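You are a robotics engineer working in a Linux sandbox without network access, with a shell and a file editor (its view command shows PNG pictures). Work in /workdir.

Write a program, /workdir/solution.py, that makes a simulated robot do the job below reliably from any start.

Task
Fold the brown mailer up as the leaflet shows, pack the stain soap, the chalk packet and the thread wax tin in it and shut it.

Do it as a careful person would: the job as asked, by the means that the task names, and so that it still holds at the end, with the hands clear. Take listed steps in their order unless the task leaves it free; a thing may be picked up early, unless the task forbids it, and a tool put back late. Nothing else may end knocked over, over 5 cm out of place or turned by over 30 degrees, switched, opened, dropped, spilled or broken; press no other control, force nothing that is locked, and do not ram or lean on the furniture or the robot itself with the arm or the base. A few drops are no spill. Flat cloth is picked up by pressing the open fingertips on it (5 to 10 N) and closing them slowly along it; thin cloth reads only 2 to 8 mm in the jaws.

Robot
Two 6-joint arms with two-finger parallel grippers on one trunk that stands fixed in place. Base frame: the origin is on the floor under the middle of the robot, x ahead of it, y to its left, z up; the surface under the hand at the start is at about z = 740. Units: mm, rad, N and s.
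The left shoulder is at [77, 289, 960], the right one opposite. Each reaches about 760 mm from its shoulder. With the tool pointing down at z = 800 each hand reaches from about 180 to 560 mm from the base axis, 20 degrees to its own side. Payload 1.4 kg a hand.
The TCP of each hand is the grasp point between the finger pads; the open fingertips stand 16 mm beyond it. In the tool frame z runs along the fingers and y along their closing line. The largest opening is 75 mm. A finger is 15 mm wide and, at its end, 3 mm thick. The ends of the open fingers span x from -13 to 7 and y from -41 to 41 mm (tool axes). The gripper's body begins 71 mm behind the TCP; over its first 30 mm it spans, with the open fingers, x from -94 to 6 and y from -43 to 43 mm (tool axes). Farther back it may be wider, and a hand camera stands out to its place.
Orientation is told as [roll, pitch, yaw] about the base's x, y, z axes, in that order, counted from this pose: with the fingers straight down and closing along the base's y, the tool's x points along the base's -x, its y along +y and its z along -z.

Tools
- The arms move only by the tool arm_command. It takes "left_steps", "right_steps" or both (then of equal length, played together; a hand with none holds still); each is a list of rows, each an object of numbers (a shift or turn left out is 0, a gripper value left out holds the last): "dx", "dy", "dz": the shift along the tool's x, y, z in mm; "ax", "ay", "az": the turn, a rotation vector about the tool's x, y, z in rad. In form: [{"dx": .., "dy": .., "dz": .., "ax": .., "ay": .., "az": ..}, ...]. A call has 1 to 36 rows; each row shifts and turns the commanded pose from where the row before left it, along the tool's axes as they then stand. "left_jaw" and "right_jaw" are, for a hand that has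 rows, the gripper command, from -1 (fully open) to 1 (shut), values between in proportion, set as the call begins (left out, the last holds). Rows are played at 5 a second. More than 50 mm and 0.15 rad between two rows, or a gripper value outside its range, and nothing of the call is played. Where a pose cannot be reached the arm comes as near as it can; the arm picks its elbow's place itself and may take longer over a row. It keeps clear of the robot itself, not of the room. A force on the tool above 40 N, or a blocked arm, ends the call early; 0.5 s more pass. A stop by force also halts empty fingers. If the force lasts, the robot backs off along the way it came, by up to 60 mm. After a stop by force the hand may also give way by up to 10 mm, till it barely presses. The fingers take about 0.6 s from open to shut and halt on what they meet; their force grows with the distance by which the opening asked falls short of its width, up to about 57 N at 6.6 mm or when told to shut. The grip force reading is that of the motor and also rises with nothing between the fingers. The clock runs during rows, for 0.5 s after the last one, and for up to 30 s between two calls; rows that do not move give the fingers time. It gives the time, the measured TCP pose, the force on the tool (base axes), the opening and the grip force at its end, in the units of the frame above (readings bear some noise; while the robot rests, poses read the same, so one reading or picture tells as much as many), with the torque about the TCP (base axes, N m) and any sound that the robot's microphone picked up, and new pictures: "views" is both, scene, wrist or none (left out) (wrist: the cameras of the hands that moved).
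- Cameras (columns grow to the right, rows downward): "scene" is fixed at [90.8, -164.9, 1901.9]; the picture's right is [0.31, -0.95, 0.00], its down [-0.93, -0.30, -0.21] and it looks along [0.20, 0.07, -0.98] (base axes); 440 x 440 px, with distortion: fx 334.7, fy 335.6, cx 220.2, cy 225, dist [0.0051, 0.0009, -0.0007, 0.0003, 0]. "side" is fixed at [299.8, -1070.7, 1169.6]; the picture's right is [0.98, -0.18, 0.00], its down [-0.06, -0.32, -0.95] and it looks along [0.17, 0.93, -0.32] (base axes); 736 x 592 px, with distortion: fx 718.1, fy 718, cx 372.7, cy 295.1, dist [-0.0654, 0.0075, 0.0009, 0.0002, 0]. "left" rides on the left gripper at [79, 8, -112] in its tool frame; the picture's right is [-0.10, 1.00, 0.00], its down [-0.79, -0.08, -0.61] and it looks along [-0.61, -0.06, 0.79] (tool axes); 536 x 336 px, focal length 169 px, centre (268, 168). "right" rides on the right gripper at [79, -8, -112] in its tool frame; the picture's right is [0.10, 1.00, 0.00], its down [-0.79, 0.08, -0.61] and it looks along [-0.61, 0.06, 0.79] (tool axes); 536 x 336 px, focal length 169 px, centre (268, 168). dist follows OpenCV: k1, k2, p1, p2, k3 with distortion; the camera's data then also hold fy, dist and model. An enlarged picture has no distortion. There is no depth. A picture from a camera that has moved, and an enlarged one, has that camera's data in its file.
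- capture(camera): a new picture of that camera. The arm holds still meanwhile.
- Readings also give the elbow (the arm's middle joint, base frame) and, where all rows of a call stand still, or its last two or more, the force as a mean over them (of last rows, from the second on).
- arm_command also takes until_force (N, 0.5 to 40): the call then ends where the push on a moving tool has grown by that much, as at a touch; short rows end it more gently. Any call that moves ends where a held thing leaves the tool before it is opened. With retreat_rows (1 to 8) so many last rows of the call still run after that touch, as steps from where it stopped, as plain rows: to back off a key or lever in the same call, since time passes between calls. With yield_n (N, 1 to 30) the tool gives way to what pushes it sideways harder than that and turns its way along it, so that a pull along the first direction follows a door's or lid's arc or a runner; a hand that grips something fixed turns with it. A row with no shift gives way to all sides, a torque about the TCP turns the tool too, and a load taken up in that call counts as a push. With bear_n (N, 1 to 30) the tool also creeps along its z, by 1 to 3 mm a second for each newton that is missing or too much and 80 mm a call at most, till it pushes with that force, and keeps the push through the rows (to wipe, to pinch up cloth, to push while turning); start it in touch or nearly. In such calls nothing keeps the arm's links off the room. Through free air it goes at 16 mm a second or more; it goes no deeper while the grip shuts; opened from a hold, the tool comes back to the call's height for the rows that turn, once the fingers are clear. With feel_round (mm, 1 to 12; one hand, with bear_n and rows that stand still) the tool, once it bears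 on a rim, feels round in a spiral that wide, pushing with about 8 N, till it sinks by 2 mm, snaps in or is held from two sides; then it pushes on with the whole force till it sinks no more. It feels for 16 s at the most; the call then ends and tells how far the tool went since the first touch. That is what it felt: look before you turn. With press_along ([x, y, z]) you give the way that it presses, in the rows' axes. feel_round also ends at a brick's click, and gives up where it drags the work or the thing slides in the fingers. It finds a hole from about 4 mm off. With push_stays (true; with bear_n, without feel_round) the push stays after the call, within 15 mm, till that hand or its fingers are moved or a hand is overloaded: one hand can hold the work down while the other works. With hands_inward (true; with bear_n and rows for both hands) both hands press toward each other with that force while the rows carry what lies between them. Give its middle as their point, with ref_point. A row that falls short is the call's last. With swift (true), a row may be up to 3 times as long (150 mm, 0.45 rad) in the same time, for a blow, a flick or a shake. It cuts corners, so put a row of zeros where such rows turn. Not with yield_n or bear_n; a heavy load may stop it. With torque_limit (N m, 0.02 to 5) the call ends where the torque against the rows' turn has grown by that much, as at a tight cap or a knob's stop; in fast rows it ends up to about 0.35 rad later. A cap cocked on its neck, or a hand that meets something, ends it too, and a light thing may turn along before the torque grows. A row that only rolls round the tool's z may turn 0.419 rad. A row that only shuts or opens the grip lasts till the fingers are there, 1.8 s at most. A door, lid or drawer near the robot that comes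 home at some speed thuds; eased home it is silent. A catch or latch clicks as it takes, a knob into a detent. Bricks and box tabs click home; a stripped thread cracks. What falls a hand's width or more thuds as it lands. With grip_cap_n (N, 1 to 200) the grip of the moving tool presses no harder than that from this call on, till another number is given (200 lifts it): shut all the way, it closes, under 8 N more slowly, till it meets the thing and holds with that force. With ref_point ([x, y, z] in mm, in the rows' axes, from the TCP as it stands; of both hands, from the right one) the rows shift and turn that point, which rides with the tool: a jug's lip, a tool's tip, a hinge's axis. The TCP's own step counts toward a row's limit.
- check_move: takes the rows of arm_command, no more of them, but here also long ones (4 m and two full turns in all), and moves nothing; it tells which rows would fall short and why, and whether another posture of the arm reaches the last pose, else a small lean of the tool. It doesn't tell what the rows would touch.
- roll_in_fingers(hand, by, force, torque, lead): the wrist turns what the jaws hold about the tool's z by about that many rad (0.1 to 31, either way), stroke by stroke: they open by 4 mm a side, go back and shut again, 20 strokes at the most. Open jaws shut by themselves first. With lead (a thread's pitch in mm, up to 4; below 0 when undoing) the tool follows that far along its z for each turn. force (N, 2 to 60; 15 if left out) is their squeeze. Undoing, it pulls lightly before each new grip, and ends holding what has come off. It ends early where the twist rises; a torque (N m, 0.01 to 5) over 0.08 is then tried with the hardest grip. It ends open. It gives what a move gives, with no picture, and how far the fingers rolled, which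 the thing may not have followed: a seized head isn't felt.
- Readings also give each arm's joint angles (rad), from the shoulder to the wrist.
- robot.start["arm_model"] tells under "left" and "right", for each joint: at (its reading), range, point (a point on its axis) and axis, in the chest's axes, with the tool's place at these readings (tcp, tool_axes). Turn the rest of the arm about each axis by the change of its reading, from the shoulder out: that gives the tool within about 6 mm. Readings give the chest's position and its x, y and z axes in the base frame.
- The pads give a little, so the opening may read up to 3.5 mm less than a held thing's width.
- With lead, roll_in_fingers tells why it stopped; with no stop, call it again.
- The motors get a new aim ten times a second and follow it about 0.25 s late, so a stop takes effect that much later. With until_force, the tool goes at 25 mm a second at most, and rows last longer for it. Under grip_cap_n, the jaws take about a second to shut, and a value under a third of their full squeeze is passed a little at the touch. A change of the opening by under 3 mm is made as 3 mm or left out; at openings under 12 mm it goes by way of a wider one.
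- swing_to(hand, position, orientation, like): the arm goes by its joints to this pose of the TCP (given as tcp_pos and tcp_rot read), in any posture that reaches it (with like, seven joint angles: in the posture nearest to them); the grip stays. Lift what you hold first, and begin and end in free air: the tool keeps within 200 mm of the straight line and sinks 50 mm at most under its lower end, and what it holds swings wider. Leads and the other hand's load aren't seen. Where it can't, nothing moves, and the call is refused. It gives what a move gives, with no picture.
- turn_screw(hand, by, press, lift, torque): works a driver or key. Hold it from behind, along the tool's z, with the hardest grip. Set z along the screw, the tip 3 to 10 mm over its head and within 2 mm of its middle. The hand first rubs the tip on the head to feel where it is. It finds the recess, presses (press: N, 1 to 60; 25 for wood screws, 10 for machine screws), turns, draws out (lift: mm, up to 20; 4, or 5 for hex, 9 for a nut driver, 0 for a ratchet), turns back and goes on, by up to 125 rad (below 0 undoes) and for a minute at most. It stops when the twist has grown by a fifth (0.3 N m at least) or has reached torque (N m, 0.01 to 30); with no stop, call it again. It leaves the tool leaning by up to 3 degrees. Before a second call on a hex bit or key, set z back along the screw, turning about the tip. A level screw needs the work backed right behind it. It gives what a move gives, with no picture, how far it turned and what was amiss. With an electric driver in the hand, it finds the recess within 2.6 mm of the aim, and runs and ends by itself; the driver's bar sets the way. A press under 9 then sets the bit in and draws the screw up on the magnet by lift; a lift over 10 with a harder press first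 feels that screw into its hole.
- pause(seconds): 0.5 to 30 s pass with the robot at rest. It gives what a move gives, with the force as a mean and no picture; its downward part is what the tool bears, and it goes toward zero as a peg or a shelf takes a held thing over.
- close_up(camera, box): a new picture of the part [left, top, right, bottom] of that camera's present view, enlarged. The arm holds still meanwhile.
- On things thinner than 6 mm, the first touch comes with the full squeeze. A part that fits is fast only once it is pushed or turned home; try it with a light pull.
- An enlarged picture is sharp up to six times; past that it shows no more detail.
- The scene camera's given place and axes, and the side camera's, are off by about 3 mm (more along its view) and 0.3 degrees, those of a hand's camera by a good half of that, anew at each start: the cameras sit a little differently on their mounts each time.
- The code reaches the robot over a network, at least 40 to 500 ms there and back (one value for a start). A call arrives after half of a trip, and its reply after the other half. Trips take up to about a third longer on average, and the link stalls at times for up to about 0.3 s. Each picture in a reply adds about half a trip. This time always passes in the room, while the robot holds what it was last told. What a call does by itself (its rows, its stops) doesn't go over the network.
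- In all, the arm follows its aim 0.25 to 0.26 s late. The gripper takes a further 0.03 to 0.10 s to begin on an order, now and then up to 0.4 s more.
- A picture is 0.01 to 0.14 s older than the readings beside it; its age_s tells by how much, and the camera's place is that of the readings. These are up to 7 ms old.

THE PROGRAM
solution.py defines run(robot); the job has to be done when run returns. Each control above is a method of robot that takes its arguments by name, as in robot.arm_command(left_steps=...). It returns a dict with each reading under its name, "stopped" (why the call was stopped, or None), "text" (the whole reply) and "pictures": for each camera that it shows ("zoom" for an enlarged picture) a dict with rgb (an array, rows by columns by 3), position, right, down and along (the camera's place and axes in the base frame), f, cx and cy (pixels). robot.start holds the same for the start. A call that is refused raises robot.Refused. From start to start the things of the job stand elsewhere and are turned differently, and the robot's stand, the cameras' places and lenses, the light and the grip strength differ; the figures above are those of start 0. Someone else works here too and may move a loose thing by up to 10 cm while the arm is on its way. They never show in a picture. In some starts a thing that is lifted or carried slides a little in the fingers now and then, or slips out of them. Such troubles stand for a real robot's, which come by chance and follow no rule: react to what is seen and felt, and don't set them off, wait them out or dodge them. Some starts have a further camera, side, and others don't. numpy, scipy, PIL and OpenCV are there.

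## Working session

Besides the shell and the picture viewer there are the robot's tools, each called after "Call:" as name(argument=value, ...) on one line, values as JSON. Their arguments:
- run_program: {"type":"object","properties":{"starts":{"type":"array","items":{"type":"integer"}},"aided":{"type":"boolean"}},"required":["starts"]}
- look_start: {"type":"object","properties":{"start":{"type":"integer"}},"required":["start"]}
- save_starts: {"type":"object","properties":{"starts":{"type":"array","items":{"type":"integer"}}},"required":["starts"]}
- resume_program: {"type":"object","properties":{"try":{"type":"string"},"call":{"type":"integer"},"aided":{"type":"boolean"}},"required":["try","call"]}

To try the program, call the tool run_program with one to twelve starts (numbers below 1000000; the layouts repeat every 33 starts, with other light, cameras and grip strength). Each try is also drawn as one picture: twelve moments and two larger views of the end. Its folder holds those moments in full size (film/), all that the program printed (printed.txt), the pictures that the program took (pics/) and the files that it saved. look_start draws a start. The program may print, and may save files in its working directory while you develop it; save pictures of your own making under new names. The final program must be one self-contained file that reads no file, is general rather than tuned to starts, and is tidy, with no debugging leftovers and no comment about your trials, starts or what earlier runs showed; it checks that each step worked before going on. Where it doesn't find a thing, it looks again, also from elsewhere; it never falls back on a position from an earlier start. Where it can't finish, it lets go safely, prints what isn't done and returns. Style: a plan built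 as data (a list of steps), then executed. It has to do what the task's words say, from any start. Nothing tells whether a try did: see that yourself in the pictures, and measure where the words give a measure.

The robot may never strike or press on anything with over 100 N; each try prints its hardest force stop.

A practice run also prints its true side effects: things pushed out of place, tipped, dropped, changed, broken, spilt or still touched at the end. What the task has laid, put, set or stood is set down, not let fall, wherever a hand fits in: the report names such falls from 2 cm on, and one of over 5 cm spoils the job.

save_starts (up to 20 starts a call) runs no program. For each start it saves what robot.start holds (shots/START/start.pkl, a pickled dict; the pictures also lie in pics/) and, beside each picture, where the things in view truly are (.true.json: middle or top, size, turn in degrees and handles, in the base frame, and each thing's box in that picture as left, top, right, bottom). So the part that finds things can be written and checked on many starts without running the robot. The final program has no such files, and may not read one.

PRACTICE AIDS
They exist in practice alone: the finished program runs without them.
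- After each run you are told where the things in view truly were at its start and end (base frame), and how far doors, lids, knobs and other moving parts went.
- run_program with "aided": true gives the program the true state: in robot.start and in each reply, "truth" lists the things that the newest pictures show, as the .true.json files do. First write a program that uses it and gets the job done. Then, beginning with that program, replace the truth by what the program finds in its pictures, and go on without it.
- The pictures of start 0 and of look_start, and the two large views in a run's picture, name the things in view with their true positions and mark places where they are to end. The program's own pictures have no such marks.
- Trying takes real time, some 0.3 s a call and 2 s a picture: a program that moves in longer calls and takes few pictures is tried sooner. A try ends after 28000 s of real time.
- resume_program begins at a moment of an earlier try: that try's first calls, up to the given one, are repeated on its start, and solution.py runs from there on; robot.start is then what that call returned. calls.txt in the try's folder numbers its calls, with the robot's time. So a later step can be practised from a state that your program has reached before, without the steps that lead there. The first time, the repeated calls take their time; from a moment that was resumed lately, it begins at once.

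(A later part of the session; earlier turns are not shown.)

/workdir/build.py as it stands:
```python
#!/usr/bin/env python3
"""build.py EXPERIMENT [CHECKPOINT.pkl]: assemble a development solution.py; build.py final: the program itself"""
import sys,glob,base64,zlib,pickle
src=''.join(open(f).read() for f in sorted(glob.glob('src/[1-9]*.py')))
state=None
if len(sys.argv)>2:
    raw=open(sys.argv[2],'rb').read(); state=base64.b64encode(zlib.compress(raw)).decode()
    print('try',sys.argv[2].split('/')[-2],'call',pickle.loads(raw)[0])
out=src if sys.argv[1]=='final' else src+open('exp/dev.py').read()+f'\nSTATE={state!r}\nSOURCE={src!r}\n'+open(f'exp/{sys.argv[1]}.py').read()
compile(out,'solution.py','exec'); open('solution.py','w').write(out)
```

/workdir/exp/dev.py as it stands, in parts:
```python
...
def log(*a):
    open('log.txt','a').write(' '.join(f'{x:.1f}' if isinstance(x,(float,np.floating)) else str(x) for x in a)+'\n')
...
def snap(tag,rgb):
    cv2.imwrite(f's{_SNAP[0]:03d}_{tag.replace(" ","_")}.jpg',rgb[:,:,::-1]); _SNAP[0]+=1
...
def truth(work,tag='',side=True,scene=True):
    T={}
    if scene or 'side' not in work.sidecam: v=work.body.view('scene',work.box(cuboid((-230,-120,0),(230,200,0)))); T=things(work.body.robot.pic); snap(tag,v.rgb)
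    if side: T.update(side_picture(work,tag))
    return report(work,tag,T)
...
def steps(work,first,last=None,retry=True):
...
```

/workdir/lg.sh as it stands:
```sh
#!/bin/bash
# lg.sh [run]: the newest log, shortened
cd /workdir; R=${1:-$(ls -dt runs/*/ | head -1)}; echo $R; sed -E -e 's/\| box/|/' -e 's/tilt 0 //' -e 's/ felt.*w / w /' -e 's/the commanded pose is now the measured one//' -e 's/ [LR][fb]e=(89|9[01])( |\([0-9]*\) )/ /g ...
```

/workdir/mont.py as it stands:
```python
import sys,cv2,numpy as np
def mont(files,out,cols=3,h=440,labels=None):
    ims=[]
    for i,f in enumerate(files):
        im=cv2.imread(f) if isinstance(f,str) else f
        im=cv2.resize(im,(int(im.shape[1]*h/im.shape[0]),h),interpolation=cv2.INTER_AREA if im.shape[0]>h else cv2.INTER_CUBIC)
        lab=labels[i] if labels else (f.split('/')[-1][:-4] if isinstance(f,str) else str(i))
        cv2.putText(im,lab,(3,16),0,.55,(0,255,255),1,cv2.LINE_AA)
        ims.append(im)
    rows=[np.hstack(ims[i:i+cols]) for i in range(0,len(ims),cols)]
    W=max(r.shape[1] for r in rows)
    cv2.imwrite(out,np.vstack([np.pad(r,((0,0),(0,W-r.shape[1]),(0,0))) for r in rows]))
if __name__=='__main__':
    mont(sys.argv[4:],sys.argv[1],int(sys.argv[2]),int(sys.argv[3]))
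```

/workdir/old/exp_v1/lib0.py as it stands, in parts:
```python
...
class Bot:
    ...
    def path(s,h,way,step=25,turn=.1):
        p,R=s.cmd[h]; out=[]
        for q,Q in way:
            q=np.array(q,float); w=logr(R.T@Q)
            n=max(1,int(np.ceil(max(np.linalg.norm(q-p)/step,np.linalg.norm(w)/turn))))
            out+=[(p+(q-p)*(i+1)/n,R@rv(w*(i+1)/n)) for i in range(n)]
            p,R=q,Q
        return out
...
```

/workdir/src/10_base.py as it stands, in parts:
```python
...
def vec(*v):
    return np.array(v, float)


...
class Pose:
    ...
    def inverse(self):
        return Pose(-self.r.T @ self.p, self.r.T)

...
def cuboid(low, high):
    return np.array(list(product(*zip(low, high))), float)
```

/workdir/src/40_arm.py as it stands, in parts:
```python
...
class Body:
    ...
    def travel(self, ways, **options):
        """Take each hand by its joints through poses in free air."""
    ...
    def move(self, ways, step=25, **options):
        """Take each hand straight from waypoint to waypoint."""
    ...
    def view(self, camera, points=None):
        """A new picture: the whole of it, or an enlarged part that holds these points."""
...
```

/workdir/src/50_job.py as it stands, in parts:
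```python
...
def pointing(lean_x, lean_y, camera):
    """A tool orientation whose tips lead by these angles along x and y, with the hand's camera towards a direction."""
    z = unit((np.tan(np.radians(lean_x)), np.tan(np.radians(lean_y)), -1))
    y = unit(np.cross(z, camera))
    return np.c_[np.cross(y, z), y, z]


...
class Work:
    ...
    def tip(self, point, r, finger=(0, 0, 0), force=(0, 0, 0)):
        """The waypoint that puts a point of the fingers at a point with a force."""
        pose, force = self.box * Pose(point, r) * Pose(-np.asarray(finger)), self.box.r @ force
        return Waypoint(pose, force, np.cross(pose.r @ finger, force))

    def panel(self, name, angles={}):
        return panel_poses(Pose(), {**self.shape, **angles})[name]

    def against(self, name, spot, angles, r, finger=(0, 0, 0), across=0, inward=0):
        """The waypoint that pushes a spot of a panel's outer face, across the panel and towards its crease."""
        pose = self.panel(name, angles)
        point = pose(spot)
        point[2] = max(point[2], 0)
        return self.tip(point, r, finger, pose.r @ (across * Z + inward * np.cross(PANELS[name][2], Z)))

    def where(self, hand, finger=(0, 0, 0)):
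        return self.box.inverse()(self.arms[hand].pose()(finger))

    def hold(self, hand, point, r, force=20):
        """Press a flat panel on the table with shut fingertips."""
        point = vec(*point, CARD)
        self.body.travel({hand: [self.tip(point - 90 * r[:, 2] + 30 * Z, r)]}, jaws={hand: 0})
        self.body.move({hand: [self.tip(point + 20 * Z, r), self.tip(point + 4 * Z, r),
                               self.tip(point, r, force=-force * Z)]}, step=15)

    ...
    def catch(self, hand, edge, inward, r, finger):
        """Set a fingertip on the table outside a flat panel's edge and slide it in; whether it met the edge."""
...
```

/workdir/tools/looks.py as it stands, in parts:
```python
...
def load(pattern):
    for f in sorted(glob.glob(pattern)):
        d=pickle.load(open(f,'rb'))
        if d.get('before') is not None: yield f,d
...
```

```bash
cd /workdir; cat exp/t1.py | head -30; for s in 0 2 3 5 9 13; do python3 -c "
import sys; sys.path.insert(0,'tools')
import pickle
n,nxt,e=pickle.load(open('runs/091_start$s/ck_fold_front.pkl','rb')); print($s,n,list(e[2]['sidecam']))"; done
cat > exp/t1.py <<'E'
def experiment(work,nxt):
    global TRACE
    body, hand, x = work.body, "right", 42
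    work.hold("left", (-12, 28), pointing(14, -25, -X))
    where(work,'left')
    TRACE=lambda f,l,n: 1
    for steep,opening in ((pointing(0,14,-X),40),(pointing(-5,6,-X),30),(pointing(0,8,-X),50),(pointing(-10,10,-X),40)):
        finger=vec(0,-opening/2,0)
        log('---',steep[:,2],opening)
        def edge(angle, across, inward, off=0):
            return work.against("front", (x, -132 - off, 0), {"front": angle}, steep, finger, across, inward)
        body.travel({hand: [work.tip((x, -145, 40), steep, finger)]}, jaws={hand: opening})
        ok=work.catch(hand, (x, -130.5), Y, steep, finger); log('caught',ok,work.where(hand,finger))
        snap('wrist',body.view(hand,work.box(cuboid((x-40,-160,0),(x+40,-90,20)))).rgb)
        if ok:
            body.move({hand: [work.tip((x, -131, 0), steep, finger, (0, 9, -4))]}); log(work.where(hand,finger))
            body.move({hand: [edge(4, 1.5, 9)]}, 2); log(work.where(hand,finger)); truth(work,'lift4')
            body.move({hand: [edge(14, 2.5, 9)]}, 2); log(work.where(hand,finger)); truth(work,'lift14')
            body.move({hand: [edge(14, 0, 0), edge(5, 0, 0, 10)]}, 8)
E
python3 build.py t1 runs/091_start5/ck_fold_front.pkl
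```

```text
FEED=False; STOP=True; SIDE=False
L=line('for opening in (9.6, 10.2');L2=line('for row in ROLL[::-1]')
def tab(work,t):
    hand='left' if work.latched else 'right'; arm=work.arms[hand]; c=hand[0].upper()
    T=side_picture(work,t); work.body.view('scene',work.around(10)); T.update(things(work.body.robot.pic)); A=angles_of(T)
    o,tp,i=(A.get(c+k,np.nan) for k in ('outer','top','inner')); S=lambda a:np.sin(np.radians(a))
    log(t,'read',-work.box.r.T@arm.force,'w',arm.width,'walls',A.get('front'),A.get('back'),'top',tp,'tab',103.3-69.1*S(o-90)-6.8*S(o+tp-90)+69.8*S(o+tp+i-270),work.body.clicks)
LP=line('[palm(6), palm(19)]'); LS=line('for force in range(1, 15)')
def TRACE(f,l,n):
    if f=='roll_side' and L<l<L2 or l in (LP,LS): tab(WORK[0],f+str(l-L))
def experiment(work,nxt):
    steps(work,nxt)
0 144 ['side']
2 113 ['side']
3 103 ['side']
5 123 ['side']
9 115 ['side']
13 105 ['side']
try 091_start5 call 123
```

Call:
resume_program(try="091_start5", call=123, aided=true)

```text
start 5: the program ran to its end; ended at 303 s after 47 calls; force stops 1, the hardest at 40 N; side effects: none; picture: runs/092_start5/film.png
truly, at the start (base frame, mm): brown mailer middle [363.0, 83.0, 741.0], turned -95.0 degrees; stain soap middle [247.0, 310.0, 749.0], turned 161.0 degrees; brown mailer inside top [367.0, 83.0, 743.0], turned -95.0 degrees; chalk packet middle [417.0, 389.0, 748.0], turned -141.0 degrees; thread wax tin middle [329.0, -319.0, 748.0], turned -90.0 degrees; brown mailer right front ear middle [257.0, -35.0, 741.0], turned to -0.0 degrees (shut 90.0, open 0.0); brown mailer right outer wall middle [350.0, -54.0, 741.0], turned to 0.0 degrees (shut 90.0, open 0.0); brown mailer right wall top middle [346.0, -92.0, 741.0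], turned to 0.0 degrees (shut 90.0, open 0.0); brown mailer front wall middle [267.0, 92.0, 741.0], turned to 0.0 degrees (shut 90.0, open 0.0); brown mailer right inner wall middle [343.0, -129.0, 741.0], turned to 0.0 degrees (shut 90.0, open 0.0); brown mailer left front ear middle [280.0, 219.0, 741.0], turned to -0.0 degrees (shut 90.0, open 0.0); brown mailer left outer wall middle [375.0, 221.0, 741.0], turned to 0.0 degrees (shut 90.0, open 0.0); brown mailer right back ear middle [445.0, -53.0, 741.0], turned to 0.0 degrees (shut 90.0, open 0.0); brown mailer left wall top middle [379.0, 258.0, 741.0], turned to 0.0 degrees (shut 90.0, open 0.0); brown mailer left inner wall middle [382.0, 295.0, 741.0], turned to 0.0 degrees (shut 90.0, open 0.0); brown mailer back wall middle [458.0, 74.0, 741.0], turned to -0.0 degrees (shut 90.0, open 0.0)
truly, at the end (base frame, mm): brown mailer middle [372.0, 34.0, 742.0], turned -29.0 degrees; stain soap middle [357.0, 486.0, 749.0], turned -147.0 degrees; brown mailer inside top [374.0, 38.0, 743.0], turned -29.0 degrees; chalk packet middle [472.0, 438.0, 748.0], turned -160.0 degrees; thread wax tin middle [387.0, -397.0, 748.0], turned -103.0 degrees; brown mailer front wall middle [326.0, -50.0, 742.0], turned to 0.1 degrees (shut 90.0, open 0.0); brown mailer back wall middle [419.0, 118.0, 742.0], turned to 0.0 degrees (shut 90.0, open 0.0); brown mailer right front ear middle [438.0, -111.0, 742.0], turned to 0.0 degrees (shut 90.0, open 0.0); brown mailer left back ear middle [306.0, 179.0, 742.0], turned to 0.3 degrees (shut 90.0, open 0.0); brown mailer left outer wall middle [251.0, 101.0, 742.0], turned to 0.2 degrees (shut 90.0, open 0.0); brown mailer right outer wall middle [493.0, -33.0, 742.0],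 turned to 0.1 degrees (shut 90.0, open 0.0); brown mailer lid middle [464.0, 201.0, 742.0], turned to -0.0 degrees (shut 90.0, open 0.0); brown mailer right back ear middle [530.0, 55.0, 742.0], turned to 0.3 degrees (shut 90.0, open 0.0); brown mailer left wall top middle [218.0, 119.0, 742.0], turned to -0.0 degrees (shut 90.0, open 0.0); brown mailer right wall top middle [526.0, -51.0, 742.0], turned to 0.3 degrees (shut 90.0, open 0.0); brown mailer left front ear middle [215.0, 13.0, 742.0], turned to 0.2 degrees (shut 90.0, open 0.0)
truly, parts that move: brown mailer right front ear turns from 90 (shut) to 0 (open) degrees: -0 at the start, -0 to 0.3 on the way, 0 at the end; brown mailer right outer wall turns from 90 (shut) to 0 (open) degrees: 0 at the start, 0 to 0.3 on the way, 0.1 at the end; brown mailer right wall top turns from 90 (shut) to 0 (open) degrees: 0 at the start, 0 to 0.5 on the way, 0.3 at the end; brown mailer front wall turns from 90 (shut) to 0 (open) degrees: 0 at the start, 0 to 8.8 on the way, 0.1 at the end; brown mailer right inner wall turns from 90 (shut) to 0 (open) degrees: 0 at the start, 0 to 0 on the way, -0 at the end; brown mailer left front ear turns from 90 (shut) to 0 (open) degrees: -0 at the start, -0 to 0.2 on the way, 0.2 at the end; brown mailer left outer wall turns from 90 (shut) to 0 (open) degrees: 0 at the start, 0 to 0.2 on the way, 0.2 at the end; brown mailer right back ear turns from 90 (shut) to 0 (open) degrees: 0 at the start, 0 to 0.3 on the way, 0.3 at the end
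```

```bash
cd /workdir; W=170 ./lg.sh; cd runs/092_start5; python3 ../../mont.py ../../v/a.png 2 400 s*wrist.jpg
```

```text
runs/092_start5/
     l tip [-13.2  28.4   5.4] miss [-1.2  0.4  2.4] read [ -0.7  -1.4 -22.3] w 0.0
--- [ 0.   0.2 -1. ] 40
    126 experiment:1962 r tip [  44.5 -127.5   45.7] miss [ 2.5 -1.9  0.9] read [-1.   0.5 -2. ] w 40.0
    127 catch:1066 r tip [  46.2 -115.8   15. ] miss [4.2 0.3 2.2] read [-0.9 -0.6 -2. ] w 40.0
    128 catch:1067 r tip [  44.9 -118.3    5.6] miss [ 2.9 -2.2  0.7] read [-1.6 -0.8 -5.3] w 39.8
    129 catch:1070 r tip [  48.2 -110.7    6.5] miss [3.4 0.4 0.9] read [ 1.2  6.3 -1.3] w 40.3
caught True [  48.1 -130.1    1.7]
    131 experiment:1966 r tip [  49.1 -110.9    6. ] miss [7.1 0.6 1.2] read [-5.   3.6 -3.4] w 40.6
[  49.  -130.4    1.3]
    132 experiment:1967 r tip [  49.7 -111.1    9. ] miss [ 7.7  1.5 -0.7] read [-4.1  2.   3.5] w 40.6
[  49.6 -130.5    4.1]
[134] lift4: front=2 | 372 33 -29 err -6.4 1.1 -0.3
    135 experiment:1968 r tip [  50.  -110.1   17.4] miss [ 8.   0.7 -4.5] read [-1.2  6.3  5.6] w 40.6
[  49.9 -129.5   12.5]
[137] lift14: front=9(0) | 372 33 -29 err -6.4 1.1 -0.3
    138 experiment:1969 r tip [  40.7 -124.4   10.4] miss [-1.3 -2.  -1.5] read [-1.1 -2.2  0.1] w 40.0
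--- [-0.1  0.1 -1. ] 30
    139 experiment:1962 r tip [  46.2 -121.5   44.3] miss [4.2 8.6 2.7] read [ 2.3  3.  -1.1] w 30.0
    140 catch:1066 r tip [  46.  -122.    11.5] miss [ 4.  -1.4  1.9] read [-1.3 -0.8 -2.1] w 30.0
    141 catch:1067 r tip [  45.9 -122.5    2.1] miss [ 3.9 -2.   0.5] read [-1.8 -0.9 -8.2] w 29.9
    142 catch:1070 r tip [  48.3 -115.5    2.5] miss [2.4 0.1 0.3] read [ 2.3  6.8 -4.3] w 30.4
caught True [  48.2 -130.4    0.8]
    144 experiment:1966 r tip [  48.8 -114.6    2.9] miss [6.8 1.4 1.4] read [-6.1  2.7 -3.7] w 30.6
[  48.6 -129.5    1.3]
    145 experiment:1967 r tip [  49.7 -114.7    6.7] miss [7.7 2.4 0.2] read [-4.9  1.7  2.4] w 30.6
[  49.6 -129.6    4.9]
[147] lift4: front=3 | 372 33 -29 err -6.4 1.1 -0.3
    148 experiment:1968 r tip [  49.4 -114.7   13.1] miss [ 7.4  0.7 -5.6] read [-2.   7.6  4.7] w 30.7
[  49.3 -129.6   11.3]
[150] lift14: front=8(0) | 372 33 -29 err -6.4 1.1 -0.3
    151 experiment:1969 r tip [  43.1 -128.    11.2] miss [ 1.1 -1.1  2.6] read [-2.2 -2.7  1. ] w 30.0
--- [ 0.   0.1 -1. ] 50
    152 experiment:1962 r tip [  48.  -118.3   48.3] miss [6.  1.9 4.8] read [-2.9 -1.5  0.2] w 50.0
    153 catch:1066 r tip [  44.5 -113.1   14. ] miss [ 2.5 -2.4  2.5] read [-1.  -0.1 -1.3] w 50.0
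    154 catch:1067 r tip [  45.5 -114.1    3.6] miss [ 3.5 -3.3  0.1] read [-1.6  0.  -6.3] w 49.9
    155 catch:1070 r tip [  46.9 -105.1    4.1] miss [1.6 0.6 0.4] read [ 2.4  9.2 -4.8] w 50.4
caught True [  46.8 -129.8    0.6]
    157 experiment:1966 r tip [  47.6 -105.3    4.7] miss [5.6 0.9 1.2] read [-3.9  3.4 -3.1] w 50.6
[  47.4 -130.1    1.2]
    158 experiment:1967 r tip [  48.1 -105.3    6.7] miss [ 6.1  1.9 -1.7] read [-3.5  2.3  3.3] w 50.6
[  48.  -130.1    3.1]
[160] lift4:  | 372 33 -29 err -6.4 1.1 -0.3
    161 experiment:1968 r tip [  47.8 -105.4   15. ] miss [ 5.8  0.1 -5.5] read [-0.1  6.8  5.2] w 50.6
[  47.6 -130.2   11.4]
[163] lift14: front=8(0) | 372 33 -29 err -6.4 1.1 -0.3
    164 experiment:1969 r tip [  39.7 -121.3    7.7] miss [-2.3 -4.3 -2.8] read [-1.8 -5.   1.2] w 50.0
--- [-0.2  0.2 -1. ] 40
    165 experiment:1962 r tip [  54.4 -123.2   40.1] miss [12.4  2.1 -3.4] read [ 0.7 -0.2  2.5] w 40.0
    166 catch:1066 r tip [  44.6 -118.    12.4] miss [ 2.6 -2.2  0.9] read [-1.1 -0.9 -2.4] w 40.0
    167 catch:1067 r tip [  45.3 -116.4    5.3] miss [ 3.3 -0.6  1.8] read [-0.5  0.6 -7.2] w 39.8
   note 168 ['stopped in row 7 (left hand): the force on the tool passed its limit at 40 N (the readings are from after the stop); ']
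Traceback (most recent call last):
  File "solution.py", line 1928, in run
    try: experiment(work,nxt)
         ~~~~~~~~~~^^^^^^^^^^
  File "solution.py", line 1963, in experiment
    ok=work.catch(hand, (x, -130.5), Y, steep, finger); log('caught',ok,work.where(hand,finger))
  File "solution.py", line 1070, in catch
    self.body.move({hand: [self.tip(landed, r, finger, 1.5 * inward - 4 * Z),
    ~~~~~~~~~~~~~~^^^^^^^^^^^^^^^^^^^^^^^^^^^^^^^^^^^^^^^^^^^^^^^^^^^^^^^^^^^
  File "solution.py", line 817, in move
    self.drive(plans, **options)
    ~~~~~~~~~~^^^^^^^^^^^^^^^^^^
  File "solution.py", line 783, in drive
    self.play(commands, **options)
    ~~~~~~~~~^^^^^^^^^^^^^^^^^^^^^
  File "solution.py", line 1936, in play
    _play(self,commands,*a,**k)
    ~~~~~^^^^^^^^^^^^^^^^^^^^^^
  File "solution.py", line 761, in play
    raise Failed(f"an arm was {reply['stopped'].split(';')[0]}")
<run_path>.Failed: an arm was stopped in row 7 (left hand): the force on the tool passed its limit at 40 N (the readings are from after the stop)

     l tip [-13.6  28.5   5.6] miss [0. 0. 0.] read [-0.2 -0.3 -1.1] w 0.0
     r tip [  46.8 -107.7    6.3] miss [0. 0. 0.] read [-0.5 -0.3 -0.8] w 40.0
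[170] crash:  | 372 34 -29 err -6.4 0.1 -0.3
```

View /workdir/v/a.png

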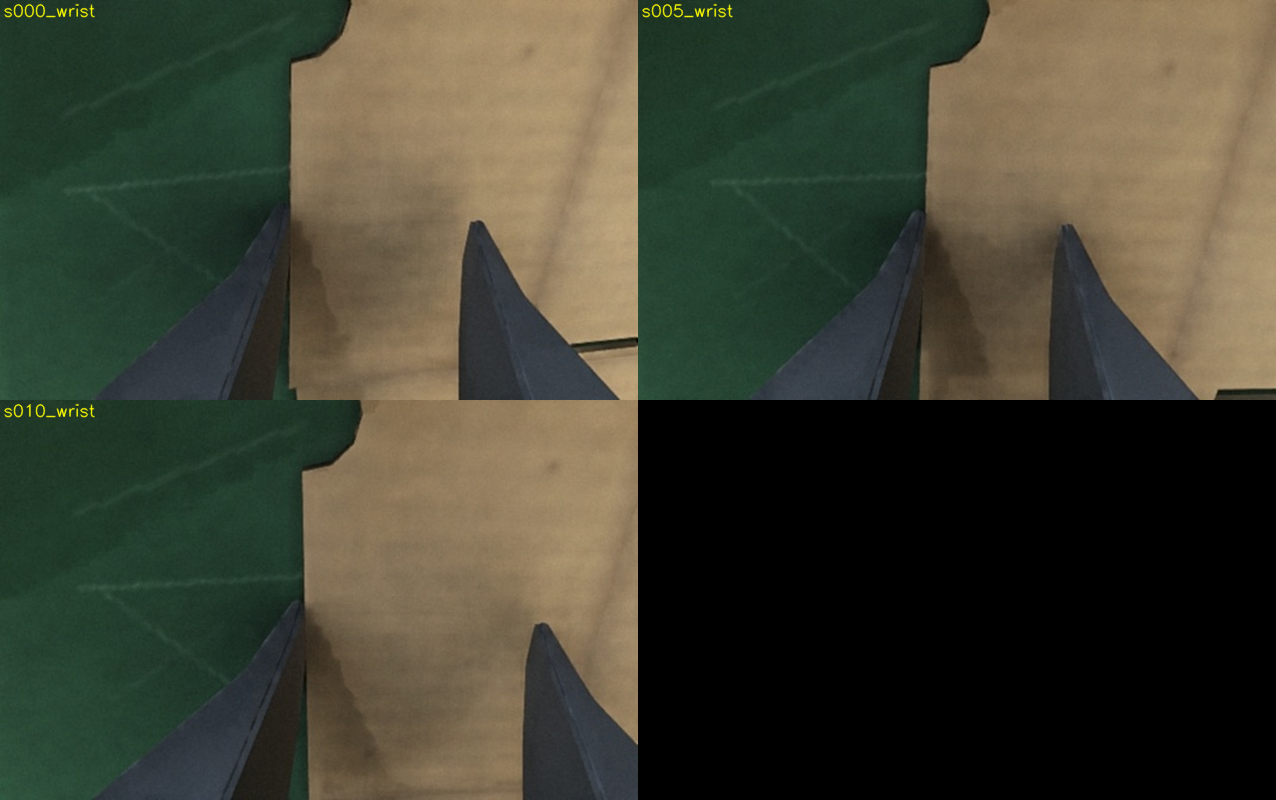

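```bash
cd /workdir; cat > exp/t1.py <<'E'
def experiment(work,nxt):
    global TRACE,STOP
    STOP=True
    TRACE=lambda f,l,n: 4 if f=='fold_front' else 1
    steps(work,'fold_front','fold_front')
E
python3 build.py t1 runs/091_start5/ck_fold_front.pkl
```

```text
try 091_start5 call 123
```

Call:
resume_program(try="091_start5", call=123, aided=true)

```text
start 5: the program ran to its end; ended at 313 s after 35 calls; force stops 0; side effects: none; picture: runs/093_start5/film.png
truly, at the start (base frame, mm): brown mailer middle [363.0, 83.0, 741.0], turned -95.0 degrees; stain soap middle [247.0, 310.0, 749.0], turned 161.0 degrees; brown mailer inside top [367.0, 83.0, 743.0], turned -95.0 degrees; chalk packet middle [417.0, 389.0, 748.0], turned -141.0 degrees; thread wax tin middle [329.0, -319.0, 748.0], turned -90.0 degrees; brown mailer right front ear middle [257.0, -35.0, 741.0], turned to -0.0 degrees (shut 90.0, open 0.0); brown mailer right outer wall middle [350.0, -54.0, 741.0], turned to 0.0 degrees (shut 90.0, open 0.0); brown mailer right wall top middle [346.0, -92.0, 741.0], turned to 0.0 degrees (shut 90.0, open 0.0); brown mailer front wall middle [267.0, 92.0, 741.0], turned to 0.0 degrees (shut 90.0, open 0.0); brown mailer right inner wall middle [343.0, -129.0, 741.0], turned to 0.0 degrees (shut 90.0, open 0.0); brown mailer left front ear middle [280.0, 219.0, 741.0], turned to -0.0 degrees (shut 90.0, open 0.0); brown mailer left outer wall middle [375.0, 221.0, 741.0], turned to 0.0 degrees (shut 90.0, open 0.0); brown mailer right back ear middle [445.0, -53.0, 741.0], turned to 0.0 degrees (shut 90.0, open 0.0); brown mailer left wall top middle [379.0, 258.0, 741.0], turned to 0.0 degrees (shut 90.0, open 0.0);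 brown mailer left inner wall middle [382.0, 295.0, 741.0], turned to 0.0 degrees (shut 90.0, open 0.0); brown mailer back wall middle [458.0, 74.0, 741.0], turned to -0.0 degrees (shut 90.0, open 0.0)
truly, at the end (base frame, mm): brown mailer middle [372.0, 33.0, 741.0], turned -29.0 degrees; stain soap middle [357.0, 486.0, 749.0], turned -147.0 degrees; brown mailer inside top [374.0, 37.0, 743.0], turned -29.0 degrees; chalk packet middle [472.0, 438.0, 748.0], turned -160.0 degrees; thread wax tin middle [387.0, -397.0, 748.0], turned -103.0 degrees; brown mailer left lid wing middle [361.0, 257.0, 742.0], turned to 0.3 degrees (shut 90.0, open 0.0); brown mailer left back ear middle [306.0, 178.0, 742.0], turned to 0.2 degrees (shut 90.0, open 0.0); brown mailer left wall top middle [218.0, 119.0, 742.0], turned to -0.0 degrees (shut 90.0, open 0.0); brown mailer left inner wall middle [185.0, 137.0, 742.0], turned to -0.0 degrees (shut 90.0, open 0.0); brown mailer left outer wall middle [251.0, 100.0, 742.0], turned to 0.0 degrees (shut 90.0, open 0.0); brown mailer lid middle [464.0, 200.0, 742.0], turned to -0.0 degrees (shut 90.0, open 0.0); brown mailer back wall middle [418.0, 117.0, 742.0], turned to 0.0 degrees (shut 90.0, open 0.0); brown mailer front wall middle [325.0, -51.0, 742.0], turned to 0.0 degrees (shut 90.0, open 0.0); brown mailer right front ear middle [437.0, -112.0, 742.0], turned to 0.1 degrees (shut 90.0, open 0.0); brown mailer tuck flap middle [508.0, 279.0, 742.0], turned to 0.0 degrees (shut 90.0, open 0.0); brown mailer left front ear middle [214.0, 12.0, 742.0], turned to 0.1 degrees (shut 90.0, open 0.0)
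truly, parts that move: brown mailer right front ear turns from 90 (shut) to 0 (open) degrees: -0 at the start, -0 to 0.1 on the way, 0.1 at the end; brown mailer right outer wall turns from 90 (shut) to 0 (open) degrees: 0 at the start, 0 to 0.1 on the way, 0.1 at the end; brown mailer right wall top turns from 90 (shut) to 0 (open) degrees: 0 at the start, 0 to 0.4 on the way, 0.3 at the end; brown mailer front wall turns from 90 (shut) to 0 (open) degrees: 0 at the start, 0 to 0.1 on the way, 0 at the end; brown mailer right inner wall turns from 90 (shut) to 0 (open) degrees: 0 at the start, 0 to 0 on the way, -0 at the end; brown mailer left front ear turns from 90 (shut) to 0 (open) degrees: -0 at the start, -0 to 0.1 on the way, 0.1 at the end; brown mailer left outer wall turns from 90 (shut) to 0 (open) degrees: 0 at the start, 0 to 0 on the way, 0 at the end; brown mailer right back ear turns from 90 (shut) to 0 (open) degrees: 0 at the start, 0 to 0.3 on the way, 0.3 at the end
Trouble at 'fold the front wall up': the crease of the front stands at 0 degrees.
```

```bash
cd /workdir; W=170 ./lg.sh; cd runs/093_start5; ls s*.jpg
```

```text
runs/093_start5/
    124 hold:1023 l tip [-35.9  63.2 109.3] miss [-4.1 -1.9 -3.3] read [3.7 1.2 1. ] w 0.0
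    125 hold:1024 l tip [-13.5  27.6   5.8] miss [-1.5 -0.4  2.8] read [ -0.1  -1.3 -22.4] w 0.0
    126 fold_front:1367 r tip [  46.  -124.2   86.3] miss [4.  1.4 1.5] read [-1.1  0.8 -2.3] w 40.0
[128] fold_front1367:  | 372 33 -29 err -6.4 1.1 -0.3
    129 catch:1066 r tip [  44.7 -118.1   15.2] miss [ 2.7 -2.   2.4] read [-1.3 -0.4 -2. ] w 40.0
    130 catch:1067 r tip [  44.  -118.1    5.4] miss [ 2.  -2.   0.6] read [-2.  -1.3 -6.4] w 39.8
    131 catch:1070 r tip [  48.  -110.9    6.6] miss [4.  0.2 1.1] read [ 1.1  6.1 -1.7] w 40.3
    132 fold_front:1369 r tip [  48.2 -111.1    5.7] miss [6.2 0.5 0.9] read [-2.1  3.9 -3.3] w 40.6
[134] fold_front1369:  | 372 33 -29 err -6.4 1.1 -0.3
    135 fold_front:1370 r tip [ 58.  -54.8  60.9] miss [16.  49.1 20.6] read [-0.6  0.9  3.7] w 40.0
[137] fold_front1370:  | 372 33 -29 err -6.4 1.1 -0.3
    138 fold_front:1371 r tip [  41.2 -120.7   14.3] miss [-0.8  1.7  2.4] read [ 0.  -0.2 -2.7] w 40.0
[140] fold_front1371:  | 372 33 -29 err -6.4 1.1 -0.3
    141 fold_front:1372 r tip [ 53.8 -61.5  64.3] miss [11.8 35.9 23.2] read [-1.   0.6  3.3] w 40.0
[143] fold_front1372:  | 372 33 -29 err -6.4 1.1 -0.3
    144 fold_front:1374 r tip [ 47.5 -11.6  22.4] miss [  5.5 -14.1 -18. ] read [ 2.5  6.  -1.8] w 40.0
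[146] fold_front1374:  | 372 33 -29 err -6.4 1.1 -0.3
    148 fold_front:1376 r tip [ 42.1 -75.7  60. ] miss [ 0.1  0.1 -1.7] read [-1.7 -5.1  1.8] w 40.0
[150] fold_front1376:  | 372 33 -29 err -6.4 1.1 -0.3
    151 withdraw:1049 r tip [  54.8 -114.   155.4] miss [ 1.4 -0.5  0.7] read [0.6 0.7 3. ] w 40.0
    152 withdraw:1049 l tip [-32.1  61.9  93.7] miss [-0.3 -3.2 -0.8] read [1.6 0.7 1.8] w 0.0
    153 park:971 l tip [-182.7  147.8  302.5] miss [-2.5  1.4  2.5] read [-2.6 -0.2 -2.5] w 75.0
    153 park:971 r tip [  66.7 -287.3  307.2] miss [2.4 2.3 7.2] read [ 0.2 -1.6 -0.9] w 75.0
[156] fold_front: front=0 Lfe=0 Rfe=0 | 372 33 -29 err -6.4 1.1 -0.2
[156] TROUBLE in fold_front : <run_path>.Failed: the crease of the front stands at 0 degrees @ ['check:1764']
     l tip [-182.6  148.1  302.5] miss [-2.5  1.4  2.5] read [-2.6 -0.2 -2.5] w 75.0
     r tip [  66.4 -287.4  307.2] miss [2.4 2.3 7.2] read [ 0.2 -1.6 -0.9] w 75.0
[158] trouble: front=0 Lfe=0 Rfe=0 | 372 33 -29 err -6.4 1.1 -0.2
s000_fold_front1367.jpg
s001_fold_front1367.jpg
s002_fold_front1369.jpg
s003_fold_front1369.jpg
s004_fold_front1370.jpg
s005_fold_front1370.jpg
s006_fold_front1371.jpg
s007_fold_front1371.jpg
s008_fold_front1372.jpg
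s009_fold_front1372.jpg
s010_fold_front1374.jpg
s011_fold_front1374.jpg
s012_fold_front1376.jpg
s013_fold_front1376.jpg
s014_fold_front.jpg
s015_trouble.jpg
s016_trouble.jpg
```

```bash
cd /workdir; cat > exp/t1.py <<'E'
def experiment(work,nxt):
    global TRACE
    body, hand, x = work.body, "right", 36
    hr=pointing(14, -25, -X)
    work.hold("left", (0, 22), hr)
    body.move({'left':[work.tip((0,22,3),hr,force=(0,-5,-20))]})
    where(work,'left')
    for steep,opening,push in ((pointing(0,14,-X),40,14),(pointing(-5,6,-X),30,14),):
        finger=vec(0,-opening/2,0)
        log('---',steep[:,2],opening,push)
        def edge(angle, across, inward, off=0):
            return work.against("front", (x, -132 - off, 0), {"front": angle}, steep, finger, across, inward)
        body.travel({hand: [work.tip((x, -145, 40), steep, finger)]}, jaws={hand: opening})
        ok=work.catch(hand, (x, -130.5), Y, steep, finger); log('caught',ok,work.where(hand,finger))
        if ok:
            body.move({hand: [work.tip((x, -131, 0), steep, finger, (0, push, -4))]}); log(work.where(hand,finger))
            for a,c in ((4,1.5),(10,2.2),(16,3),(23,3.5),(30,4),(36,4)):
                body.move({hand: [edge(a, c, push)]}, 2); p=work.where(hand,finger); where(work,hand,'left'); A=truth(work,f'lift{a}',side=False)
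                q=work.panel('front',{'front':A['front']}).inverse()(p); log('      on the edge',q)
                if q[1]>-120: break
            else:
                body.move({hand: [edge(30, 0, 0), edge(5, 0, 0, 10)]}, 8); truth(work,'rest'); return
            body.move({hand:[work.tip((x, -145, 40), steep, finger)]})
E
python3 build.py t1 runs/091_start5/ck_fold_front.pkl
```

```text
try 091_start5 call 123
```

Call:
resume_program(try="091_start5", call=123, aided=true)

```text
start 5: the program ran to its end; ended at 288 s after 33 calls; force stops 0; side effects: order box is still touched; picture: runs/094_start5/film.png
truly, at the start (base frame, mm): brown mailer middle [363.0, 83.0, 741.0], turned -95.0 degrees; stain soap middle [247.0, 310.0, 749.0], turned 161.0 degrees; brown mailer inside top [367.0, 83.0, 743.0], turned -95.0 degrees; chalk packet middle [417.0, 389.0, 748.0], turned -141.0 degrees; thread wax tin middle [329.0, -319.0, 748.0], turned -90.0 degrees; brown mailer right front ear middle [257.0, -35.0, 741.0], turned to -0.0 degrees (shut 90.0, open 0.0); brown mailer right outer wall middle [350.0, -54.0, 741.0], turned to 0.0 degrees (shut 90.0, open 0.0); brown mailer right wall top middle [346.0, -92.0, 741.0], turned to 0.0 degrees (shut 90.0, open 0.0); brown mailer front wall middle [267.0, 92.0, 741.0], turned to 0.0 degrees (shut 90.0, open 0.0); brown mailer right inner wall middle [343.0, -129.0, 741.0], turned to 0.0 degrees (shut 90.0, open 0.0); brown mailer left front ear middle [280.0, 219.0, 741.0], turned to -0.0 degrees (shut 90.0, open 0.0); brown mailer left outer wall middle [375.0, 221.0, 741.0], turned to 0.0 degrees (shut 90.0, open 0.0); brown mailer right back ear middle [445.0, -53.0, 741.0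], turned to 0.0 degrees (shut 90.0, open 0.0); brown mailer left wall top middle [379.0, 258.0, 741.0], turned to 0.0 degrees (shut 90.0, open 0.0); brown mailer left inner wall middle [382.0, 295.0, 741.0], turned to 0.0 degrees (shut 90.0, open 0.0); brown mailer back wall middle [458.0, 74.0, 741.0], turned to -0.0 degrees (shut 90.0, open 0.0)
truly, at the end (base frame, mm): brown mailer middle [371.0, 33.0, 741.0], turned -29.0 degrees; stain soap middle [357.0, 486.0, 749.0], turned -147.0 degrees; brown mailer inside top [373.0, 36.0, 743.0], turned -29.0 degrees; chalk packet middle [472.0, 438.0, 748.0], turned -160.0 degrees; thread wax tin middle [387.0, -397.0, 748.0], turned -103.0 degrees; brown mailer back wall middle [418.0, 117.0, 741.0], turned to 0.0 degrees (shut 90.0, open 0.0); brown mailer front wall middle [325.0, -51.0, 742.0], turned to 0.1 degrees (shut 90.0, open 0.0); brown mailer right front ear middle [437.0, -112.0, 742.0], turned to 0.0 degrees (shut 90.0, open 0.0); brown mailer left outer wall middle [251.0, 100.0, 741.0], turned to 0.0 degrees (shut 90.0, open 0.0); brown mailer left back ear middle [306.0, 178.0, 742.0], turned to 0.2 degrees (shut 90.0, open 0.0); brown mailer right back ear middle [529.0, 54.0, 742.0], turned to 0.3 degrees (shut 90.0, open 0.0); brown mailer right outer wall middle [492.0, -34.0, 742.0], turned to 0.1 degrees (shut 90.0, open 0.0); brown mailer lid middle [464.0, 199.0, 742.0], turned to 0.0 degrees (shut 90.0, open 0.0); brown mailer left wall top middle [218.0, 118.0, 742.0], turned to -0.0 degrees (shut 90.0, open 0.0); brown mailer left front ear middle [214.0, 12.0, 742.0], turned to 0.1 degrees (shut 90.0, open 0.0); brown mailer right wall top middle [525.0, -53.0, 742.0], turned to 0.3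 degrees (shut 90.0, open 0.0)
truly, parts that move: brown mailer right front ear turns from 90 (shut) to 0 (open) degrees: -0 at the start, -0 to -0 on the way, 0 at the end; brown mailer right outer wall turns from 90 (shut) to 0 (open) degrees: 0 at the start, 0 to 0.1 on the way, 0.1 at the end; brown mailer right wall top turns from 90 (shut) to 0 (open) degrees: 0 at the start, 0 to 0.4 on the way, 0.3 at the end; brown mailer front wall turns from 90 (shut) to 0 (open) degrees: 0 at the start, 0 to 12.2 on the way, 0.1 at the end; brown mailer right inner wall turns from 90 (shut) to 0 (open) degrees: 0 at the start, 0 to 0 on the way, 0 at the end; brown mailer left front ear turns from 90 (shut) to 0 (open) degrees: -0 at the start, -0 to 0.1 on the way, 0.1 at the end; brown mailer left outer wall turns from 90 (shut) to 0 (open) degrees: 0 at the start, 0 to 0 on the way, 0 at the end; brown mailer right back ear turns from 90 (shut) to 0 (open) degrees: 0 at the start, 0 to 0.3 on the way, 0.3 at the end
```

```bash
cd /workdir; W=170 ./lg.sh
```

```text
runs/094_start5/
     l tip [-3.7 24.2  3.2] miss [-3.7  2.2  0.2] read [  0.   -5.6 -23.9] w 0.0
--- [ 0.   0.2 -1. ] 40 14
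caught True [  40.8 -130.7    0.6]
[  41.2 -131.4    0.7]
     r tip [  42.7 -111.5    8.5] miss [ 6.7  1.  -1.3] read [-1.7  4.9  4.9] w 40.7
     l tip [-3.8 23.5  3.6] miss [-3.8  1.5  0.6] read [ -0.5  -4.9 -23.4] w 0.0
[133] lift4: front=2 | 371 33 -29 err -5.4 1.1 -0.3
      on the edge [  42.6 -130.9    1.3]
     r tip [  42.6 -111.3   12.7] miss [ 6.6  0.5 -4.4] read [-0.5  8.2  4.3] w 40.6
     l tip [-3.8 23.5  3.6] miss [-3.8  1.5  0.6] read [ -0.5  -5.6 -24.2] w 0.0
[135] lift10: front=5(0) | 371 33 -29 err -5.4 1.1 -0.3
      on the edge [  42.6 -131.     1.5]
     r tip [  43.  -110.4   17.7] miss [ 7.  -0.1 -6.6] read [-0.5  7.4  5.2] w 40.6
     l tip [-3.8 23.5  3.6] miss [-3.8  1.5  0.6] read [  0.   -6.2 -24. ] w 0.0
[137] lift16: front=9(0) | 371 33 -29 err -5.4 1.1 -0.3
      on the edge [  42.9 -130.7    2.1]
     r tip [ 52.2 -59.1  56.4] miss [16.2 48.5 23.9] read [-0.4 -0.   1.8] w 40.0
     l tip [-3.7 23.9  3.8] miss [-3.7  1.9  0.8] read [ -0.4  -5.7 -24.1] w 0.0
[139] lift23:  | 371 33 -29 err -5.4 1.1 -0.3
      on the edge [ 52.5 -77.3  48.1]
--- [-0.1  0.1 -1. ] 30 14
caught True [  39.5 -130.4    1.2]
[  39.2 -131.5    0.9]
     r tip [  40.9 -116.2    5.3] miss [ 4.9  0.8 -1.2] read [-2.1  4.7  3.3] w 30.6
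     l tip [-1.9 23.2  4.2] miss [-1.9  1.2  1.2] read [ -0.1  -6.3 -24.1] w 0.0
[147] lift4:  | 371 33 -29 err -5.4 1.1 -0.3
      on the edge [  40.8 -131.1    2.3]
     r tip [  40.4 -115.4   10. ] miss [ 4.4  0.8 -3.9] read [-1.3  6.4  5.1] w 30.6
     l tip [-2.7 24.   3.8] miss [-2.7  2.   0.8] read [  0.4  -5.4 -24.9] w 0.0
[149] lift10: front=5(0) | 371 33 -29 err -5.4 1.1 -0.3
      on the edge [  40.3 -130.7    2.5]
     r tip [  40.1 -115.5   14.6] miss [ 4.1 -0.8 -6.4] read [0.5 7.4 5.7] w 30.6
     l tip [-2.7 23.8  3.9] miss [-2.7  1.8  0.9] read [  0.6  -6.1 -23.4] w 0.0
[151] lift16: front=9(0) | 371 33 -29 err -5.4 1.1 -0.3
      on the edge [  40.  -131.4    2. ]
     r tip [  40.4 -114.6   19. ] miss [  4.4  -2.5 -10.2] read [-0.2  7.3  6.6] w 30.6
     l tip [-2.7 23.8  3.9] miss [-2.7  1.8  0.9] read [  0.6  -7.  -24.6] w 0.0
[153] lift23: front=12(0) | 371 33 -29 err -5.4 1.1 -0.3
      on the edge [  40.3 -131.3    2.7]
     r tip [ 53.9 -60.1  51.1] miss [17.9 48.3 14.1] read [-0.6  1.6  2.4] w 30.0
     l tip [-2.7 23.8  3.9] miss [-2.7  1.8  0.9] read [ -0.1  -5.6 -23.7] w 0.0
[155] lift30:  | 371 33 -29 err -5.4 1.1 -0.3
      on the edge [ 53.9 -74.6  46.8]
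```

```bash
cd /workdir; NOITEM=1 ./lg.sh runs/091_start2 | tail -28 | cut -c1-150; python3 - <<'E'
import pickle
n,nxt,e=pickle.load(open('runs/091_start2/ck_raise_back.pkl','rb')); print(n)
E
cat > exp/t1.py <<'E'
def experiment(work,nxt):
    global TRACE,STOP
    STOP=True
    TRACE=lambda f,l,n: 4 if f=='raise_back' else 1 if f=='hold' else 0
    steps(work,'raise_back','raise_back')
E
python3 build.py t1 runs/091_start2/ck_raise_back.pkl
```

```text
     r tip [   2.1 -243.9  300.9] miss [0.3 3.7 0.9] read [-1.1 -2.5 -2.4] w 75.0
[134] trouble: front=2 Lfe=0 Rfe=0 | 389 -30 -25 err -3.8 4.2 -0.5
[137] fold_front: front=2 Lfe=0 Rfe=0 | 389 -30 -25 err -3.8 4.2 -0.6
[156] fold_front: front=83 Lfe=-1 Rfe=-1 | 390 -30 -25 err -3.9 4.5 0.2
[179] raise_back: front=83(74) back=8(-2) Rfe=-1 Lbe=0 lid=29(35) tuck=1 | 390 -30 -24 tilt 9 err -0.9 9.5 -0.4
[179] TROUBLE in raise_back : <run_path>.Failed: the crease of the back stands at -2 degrees @ ['check:1764']
     l tip [-212.6  202.8  304.8] miss [-1.6  1.5  4.8] read [-0.2 -2.7 -3.1] w 75.0
     r tip [  -2.7 -252.6  301.4] miss [1.8 1.4 1.4] read [-0.8 -1.2 -2.2] w 75.0
[181] trouble: front=83(74) back=8(-2) Rfe=-1 Lbe=0 lid=29(35) tuck=1 | 390 -30 -24 tilt 9 err -0.9 9.5 -0.4
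[184] raise_back: front=83(74) back=8(-2) Rfe=-1 Lbe=0 lid=29(35) tuck=1 | 390 -30 -24 tilt 9 err -1.0 9.3 -0.4
[212] raise_back: front=82 back=8 Lfe=-1 Rfe=-1 Lbe=0 lid=31 tuck=1 | 390 -30 -24 err -3.9 3.9 -0.4
[212] TROUBLE in raise_back : <run_path>.Failed: the crease of the back stands at 9 degrees @ ['check:1764']
     l tip [-211.9  209.   303.8] miss [-1.1  1.5  3.8] read [ 0.4 -1.8 -2.8] w 75.0
     r tip [  -2.3 -245.5  300. ] miss [1.7 2.3 0. ] read [-0.9 -0.5 -2.3] w 75.0
[214] trouble: front=82 back=8 Lfe=-1 Rfe=-1 Lbe=0 lid=31 tuck=1 | 390 -30 -24 err -3.9 3.9 -0.4
[217] raise_back: front=82 back=8 Lfe=-1 Rfe=-1 Lbe=0 lid=31 tuck=1 | 390 -30 -24 err -3.7 3.9 -0.4
[245] raise_back: front=82 back=8 Lfe=-1 Rfe=-1 Lbe=0 lid=33 tuck=1 | 391 -30 -24 err -4.2 4.1 -0.3
[245] TROUBLE in raise_back : <run_path>.Failed: the crease of the back stands at 8 degrees @ ['check:1764']
     l tip [-212.1  208.8  305.9] miss [-1.   1.4  5.9] read [-0.6 -1.3 -3. ] w 75.0
     r tip [  -3.4 -249.1  299.3] miss [ 1.5 -0.9 -0.7] read [-0.5 -0.7 -2.3] w 74.6
[247] trouble: front=82 back=8 Lfe=-1 Rfe=-1 Lbe=0 lid=33 tuck=1 | 391 -30 -24 err -4.2 4.1 -0.3
[250] raise_back: front=82 back=8 Lfe=-1 Rfe=-1 Lbe=0 lid=33 tuck=1 | 391 -30 -24 err -4.3 4.0 -0.3
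[278] raise_back: front=82 back=8 Lfe=-1 lid=34 tuck=1 | 391 -30 -24 err -3.9 4.2 -0.3
[278] TROUBLE in raise_back : <run_path>.Failed: the crease of the back stands at 10 degrees @ ['check:1764']
     l tip [-213.3  208.4  306.1] miss [-2.2  1.1  6.1] read [-1.6 -1.8 -2.5] w 75.0
     r tip [  -3.9 -245.1  300.2] miss [1.5 3.3 0.2] read [-1.3 -1.6 -2.8] w 75.0
[280] trouble: front=82 back=8 Lfe=-1 lid=34 tuck=1 | 391 -30 -24 err -3.9 4.2 -0.3
GAVE UP at raise_back
156
try 091_start2 call 156
```

Call:
resume_program(try="091_start2", call=156, aided=true)

```text
start 2: the program ran to its end; ended at 423 s after 43 calls; force stops 0; side effects: none; picture: runs/095_start2/film.png
truly, at the start (base frame, mm): brown mailer middle [409.0, -183.0, 741.0], turned 52.0 degrees; stain soap middle [437.0, 227.0, 749.0], turned 172.0 degrees; brown mailer inside top [406.0, -180.0, 743.0], turned 52.0 degrees; chalk packet middle [579.0, 302.0, 748.0], turned 102.0 degrees; thread wax tin middle [587.0, -401.0, 748.0], turned -72.0 degrees; brown mailer right lid wing middle [330.0, 27.0, 741.0], turned to 0.0 degrees (shut 90.0, open 0.0); brown mailer tuck flap middle [186.0, -11.0, 741.0], turned to -0.0 degrees (shut 90.0, open 0.0); brown mailer lid middle [258.0, -66.0, 741.0], turned to -0.0 degrees (shut 90.0, open 0.0); brown mailer right back ear middle [412.0, -24.0, 741.0], turned to 0.0 degrees (shut 90.0, open 0.0); brown mailer back wall middle [333.0, -124.0, 741.0], turned to -0.0 degrees (shut 90.0, open 0.0); brown mailer left back ear middle [256.0, -226.0, 741.0], turned to 0.0 degrees (shut 90.0, open 0.0); brown mailer left lid wing middle [186.0, -159.0, 741.0], turned to 0.0 degrees (shut 90.0, open 0.0); brown mailer left outer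 wall middle [324.0, -292.0, 741.0], turned to 0.0 degrees (shut 90.0, open 0.0); brown mailer left wall top middle [301.0, -322.0, 741.0], turned to 0.0 degrees (shut 90.0, open 0.0); brown mailer left inner wall middle [279.0, -352.0, 741.0], turned to 0.0 degrees (shut 90.0, open 0.0); brown mailer right outer wall middle [493.0, -74.0, 741.0], turned to 0.0 degrees (shut 90.0, open 0.0)
truly, at the end (base frame, mm): brown mailer middle [389.0, -32.0, 742.0], turned -24.0 degrees; stain soap middle [390.0, 387.0, 749.0], turned -164.0 degrees; brown mailer inside top [391.0, -28.0, 743.0], turned -24.0 degrees; chalk packet middle [513.0, 390.0, 748.0], turned 102.0 degrees; thread wax tin middle [587.0, -401.0, 748.0], turned -72.0 degrees; brown mailer left lid wing middle [341.0, 150.0, 830.0], turned to 0.6 degrees (shut 90.0, open 0.0); brown mailer tuck flap middle [463.0, 134.0, 913.0], turned to 1.4 degrees (shut 90.0, open 0.0); brown mailer lid middle [449.0, 102.0, 829.0], turned to 37.9 degrees (shut 90.0, open 0.0); brown mailer front wall middle [362.0, -92.0, 775.0], turned to 82.5 degrees (shut 90.0, open 0.0); brown mailer left back ear middle [310.0, 103.0, 757.0], turned to 0.2 degrees (shut 90.0, open 0.0); brown mailer left front ear middle [246.0, -40.0, 774.0], turned to -1.0 degrees (shut 90.0, open 0.0); brown mailer right front ear middle [479.0, -144.0, 774.0], turned to -1.0 degrees (shut 90.0, open 0.0); brown mailer left inner wall middle [194.0, 55.0, 741.0], turned to -0.1 degrees (shut 90.0, open 0.0); brown mailer left wall top middle [228.0, 40.0, 742.0], turned to -0.1 degrees (shut 90.0, open 0.0); brown mailer left outer wall middle [263.0, 25.0, 742.0], turned to 0.1 degrees (shut 90.0, open 0.0); brown mailer back wall middle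 [427.0, 52.0, 758.0], turned to 28.6 degrees (shut 90.0, open 0.0)
truly, parts that move: brown mailer right lid wing turns from 90 (shut) to 0 (open) degrees: 0 at the start, 0 to 0.6 on the way, 0.6 at the end; brown mailer tuck flap turns from 90 (shut) to 0 (open) degrees: -0 at the start, -0 to 4.8 on the way, 1.4 at the end; brown mailer lid turns from 90 (shut) to 0 (open) degrees: -0 at the start, -0 to 79.5 on the way, 37.9 at the end; brown mailer right back ear turns from 90 (shut) to 0 (open) degrees: 0 at the start, -0.1 to 0.2 on the way, 0.1 at the end; brown mailer back wall turns from 90 (shut) to 0 (open) degrees: -0 at the start, -0.1 to 30.7 on the way, 28.6 at the end; brown mailer left back ear turns from 90 (shut) to 0 (open) degrees: 0 at the start, 0 to 0.2 on the way, 0.2 at the end; brown mailer left lid wing turns from 90 (shut) to 0 (open) degrees: 0 at the start, 0 to 0.6 on the way, 0.6 at the end; brown mailer left outer wall turns from 90 (shut) to 0 (open) degrees: 0 at the start, 0 to 0.1 on the way, 0.1 at the end
Trouble at 'raise the back wall': the crease of the back stands at 30 degrees.
```

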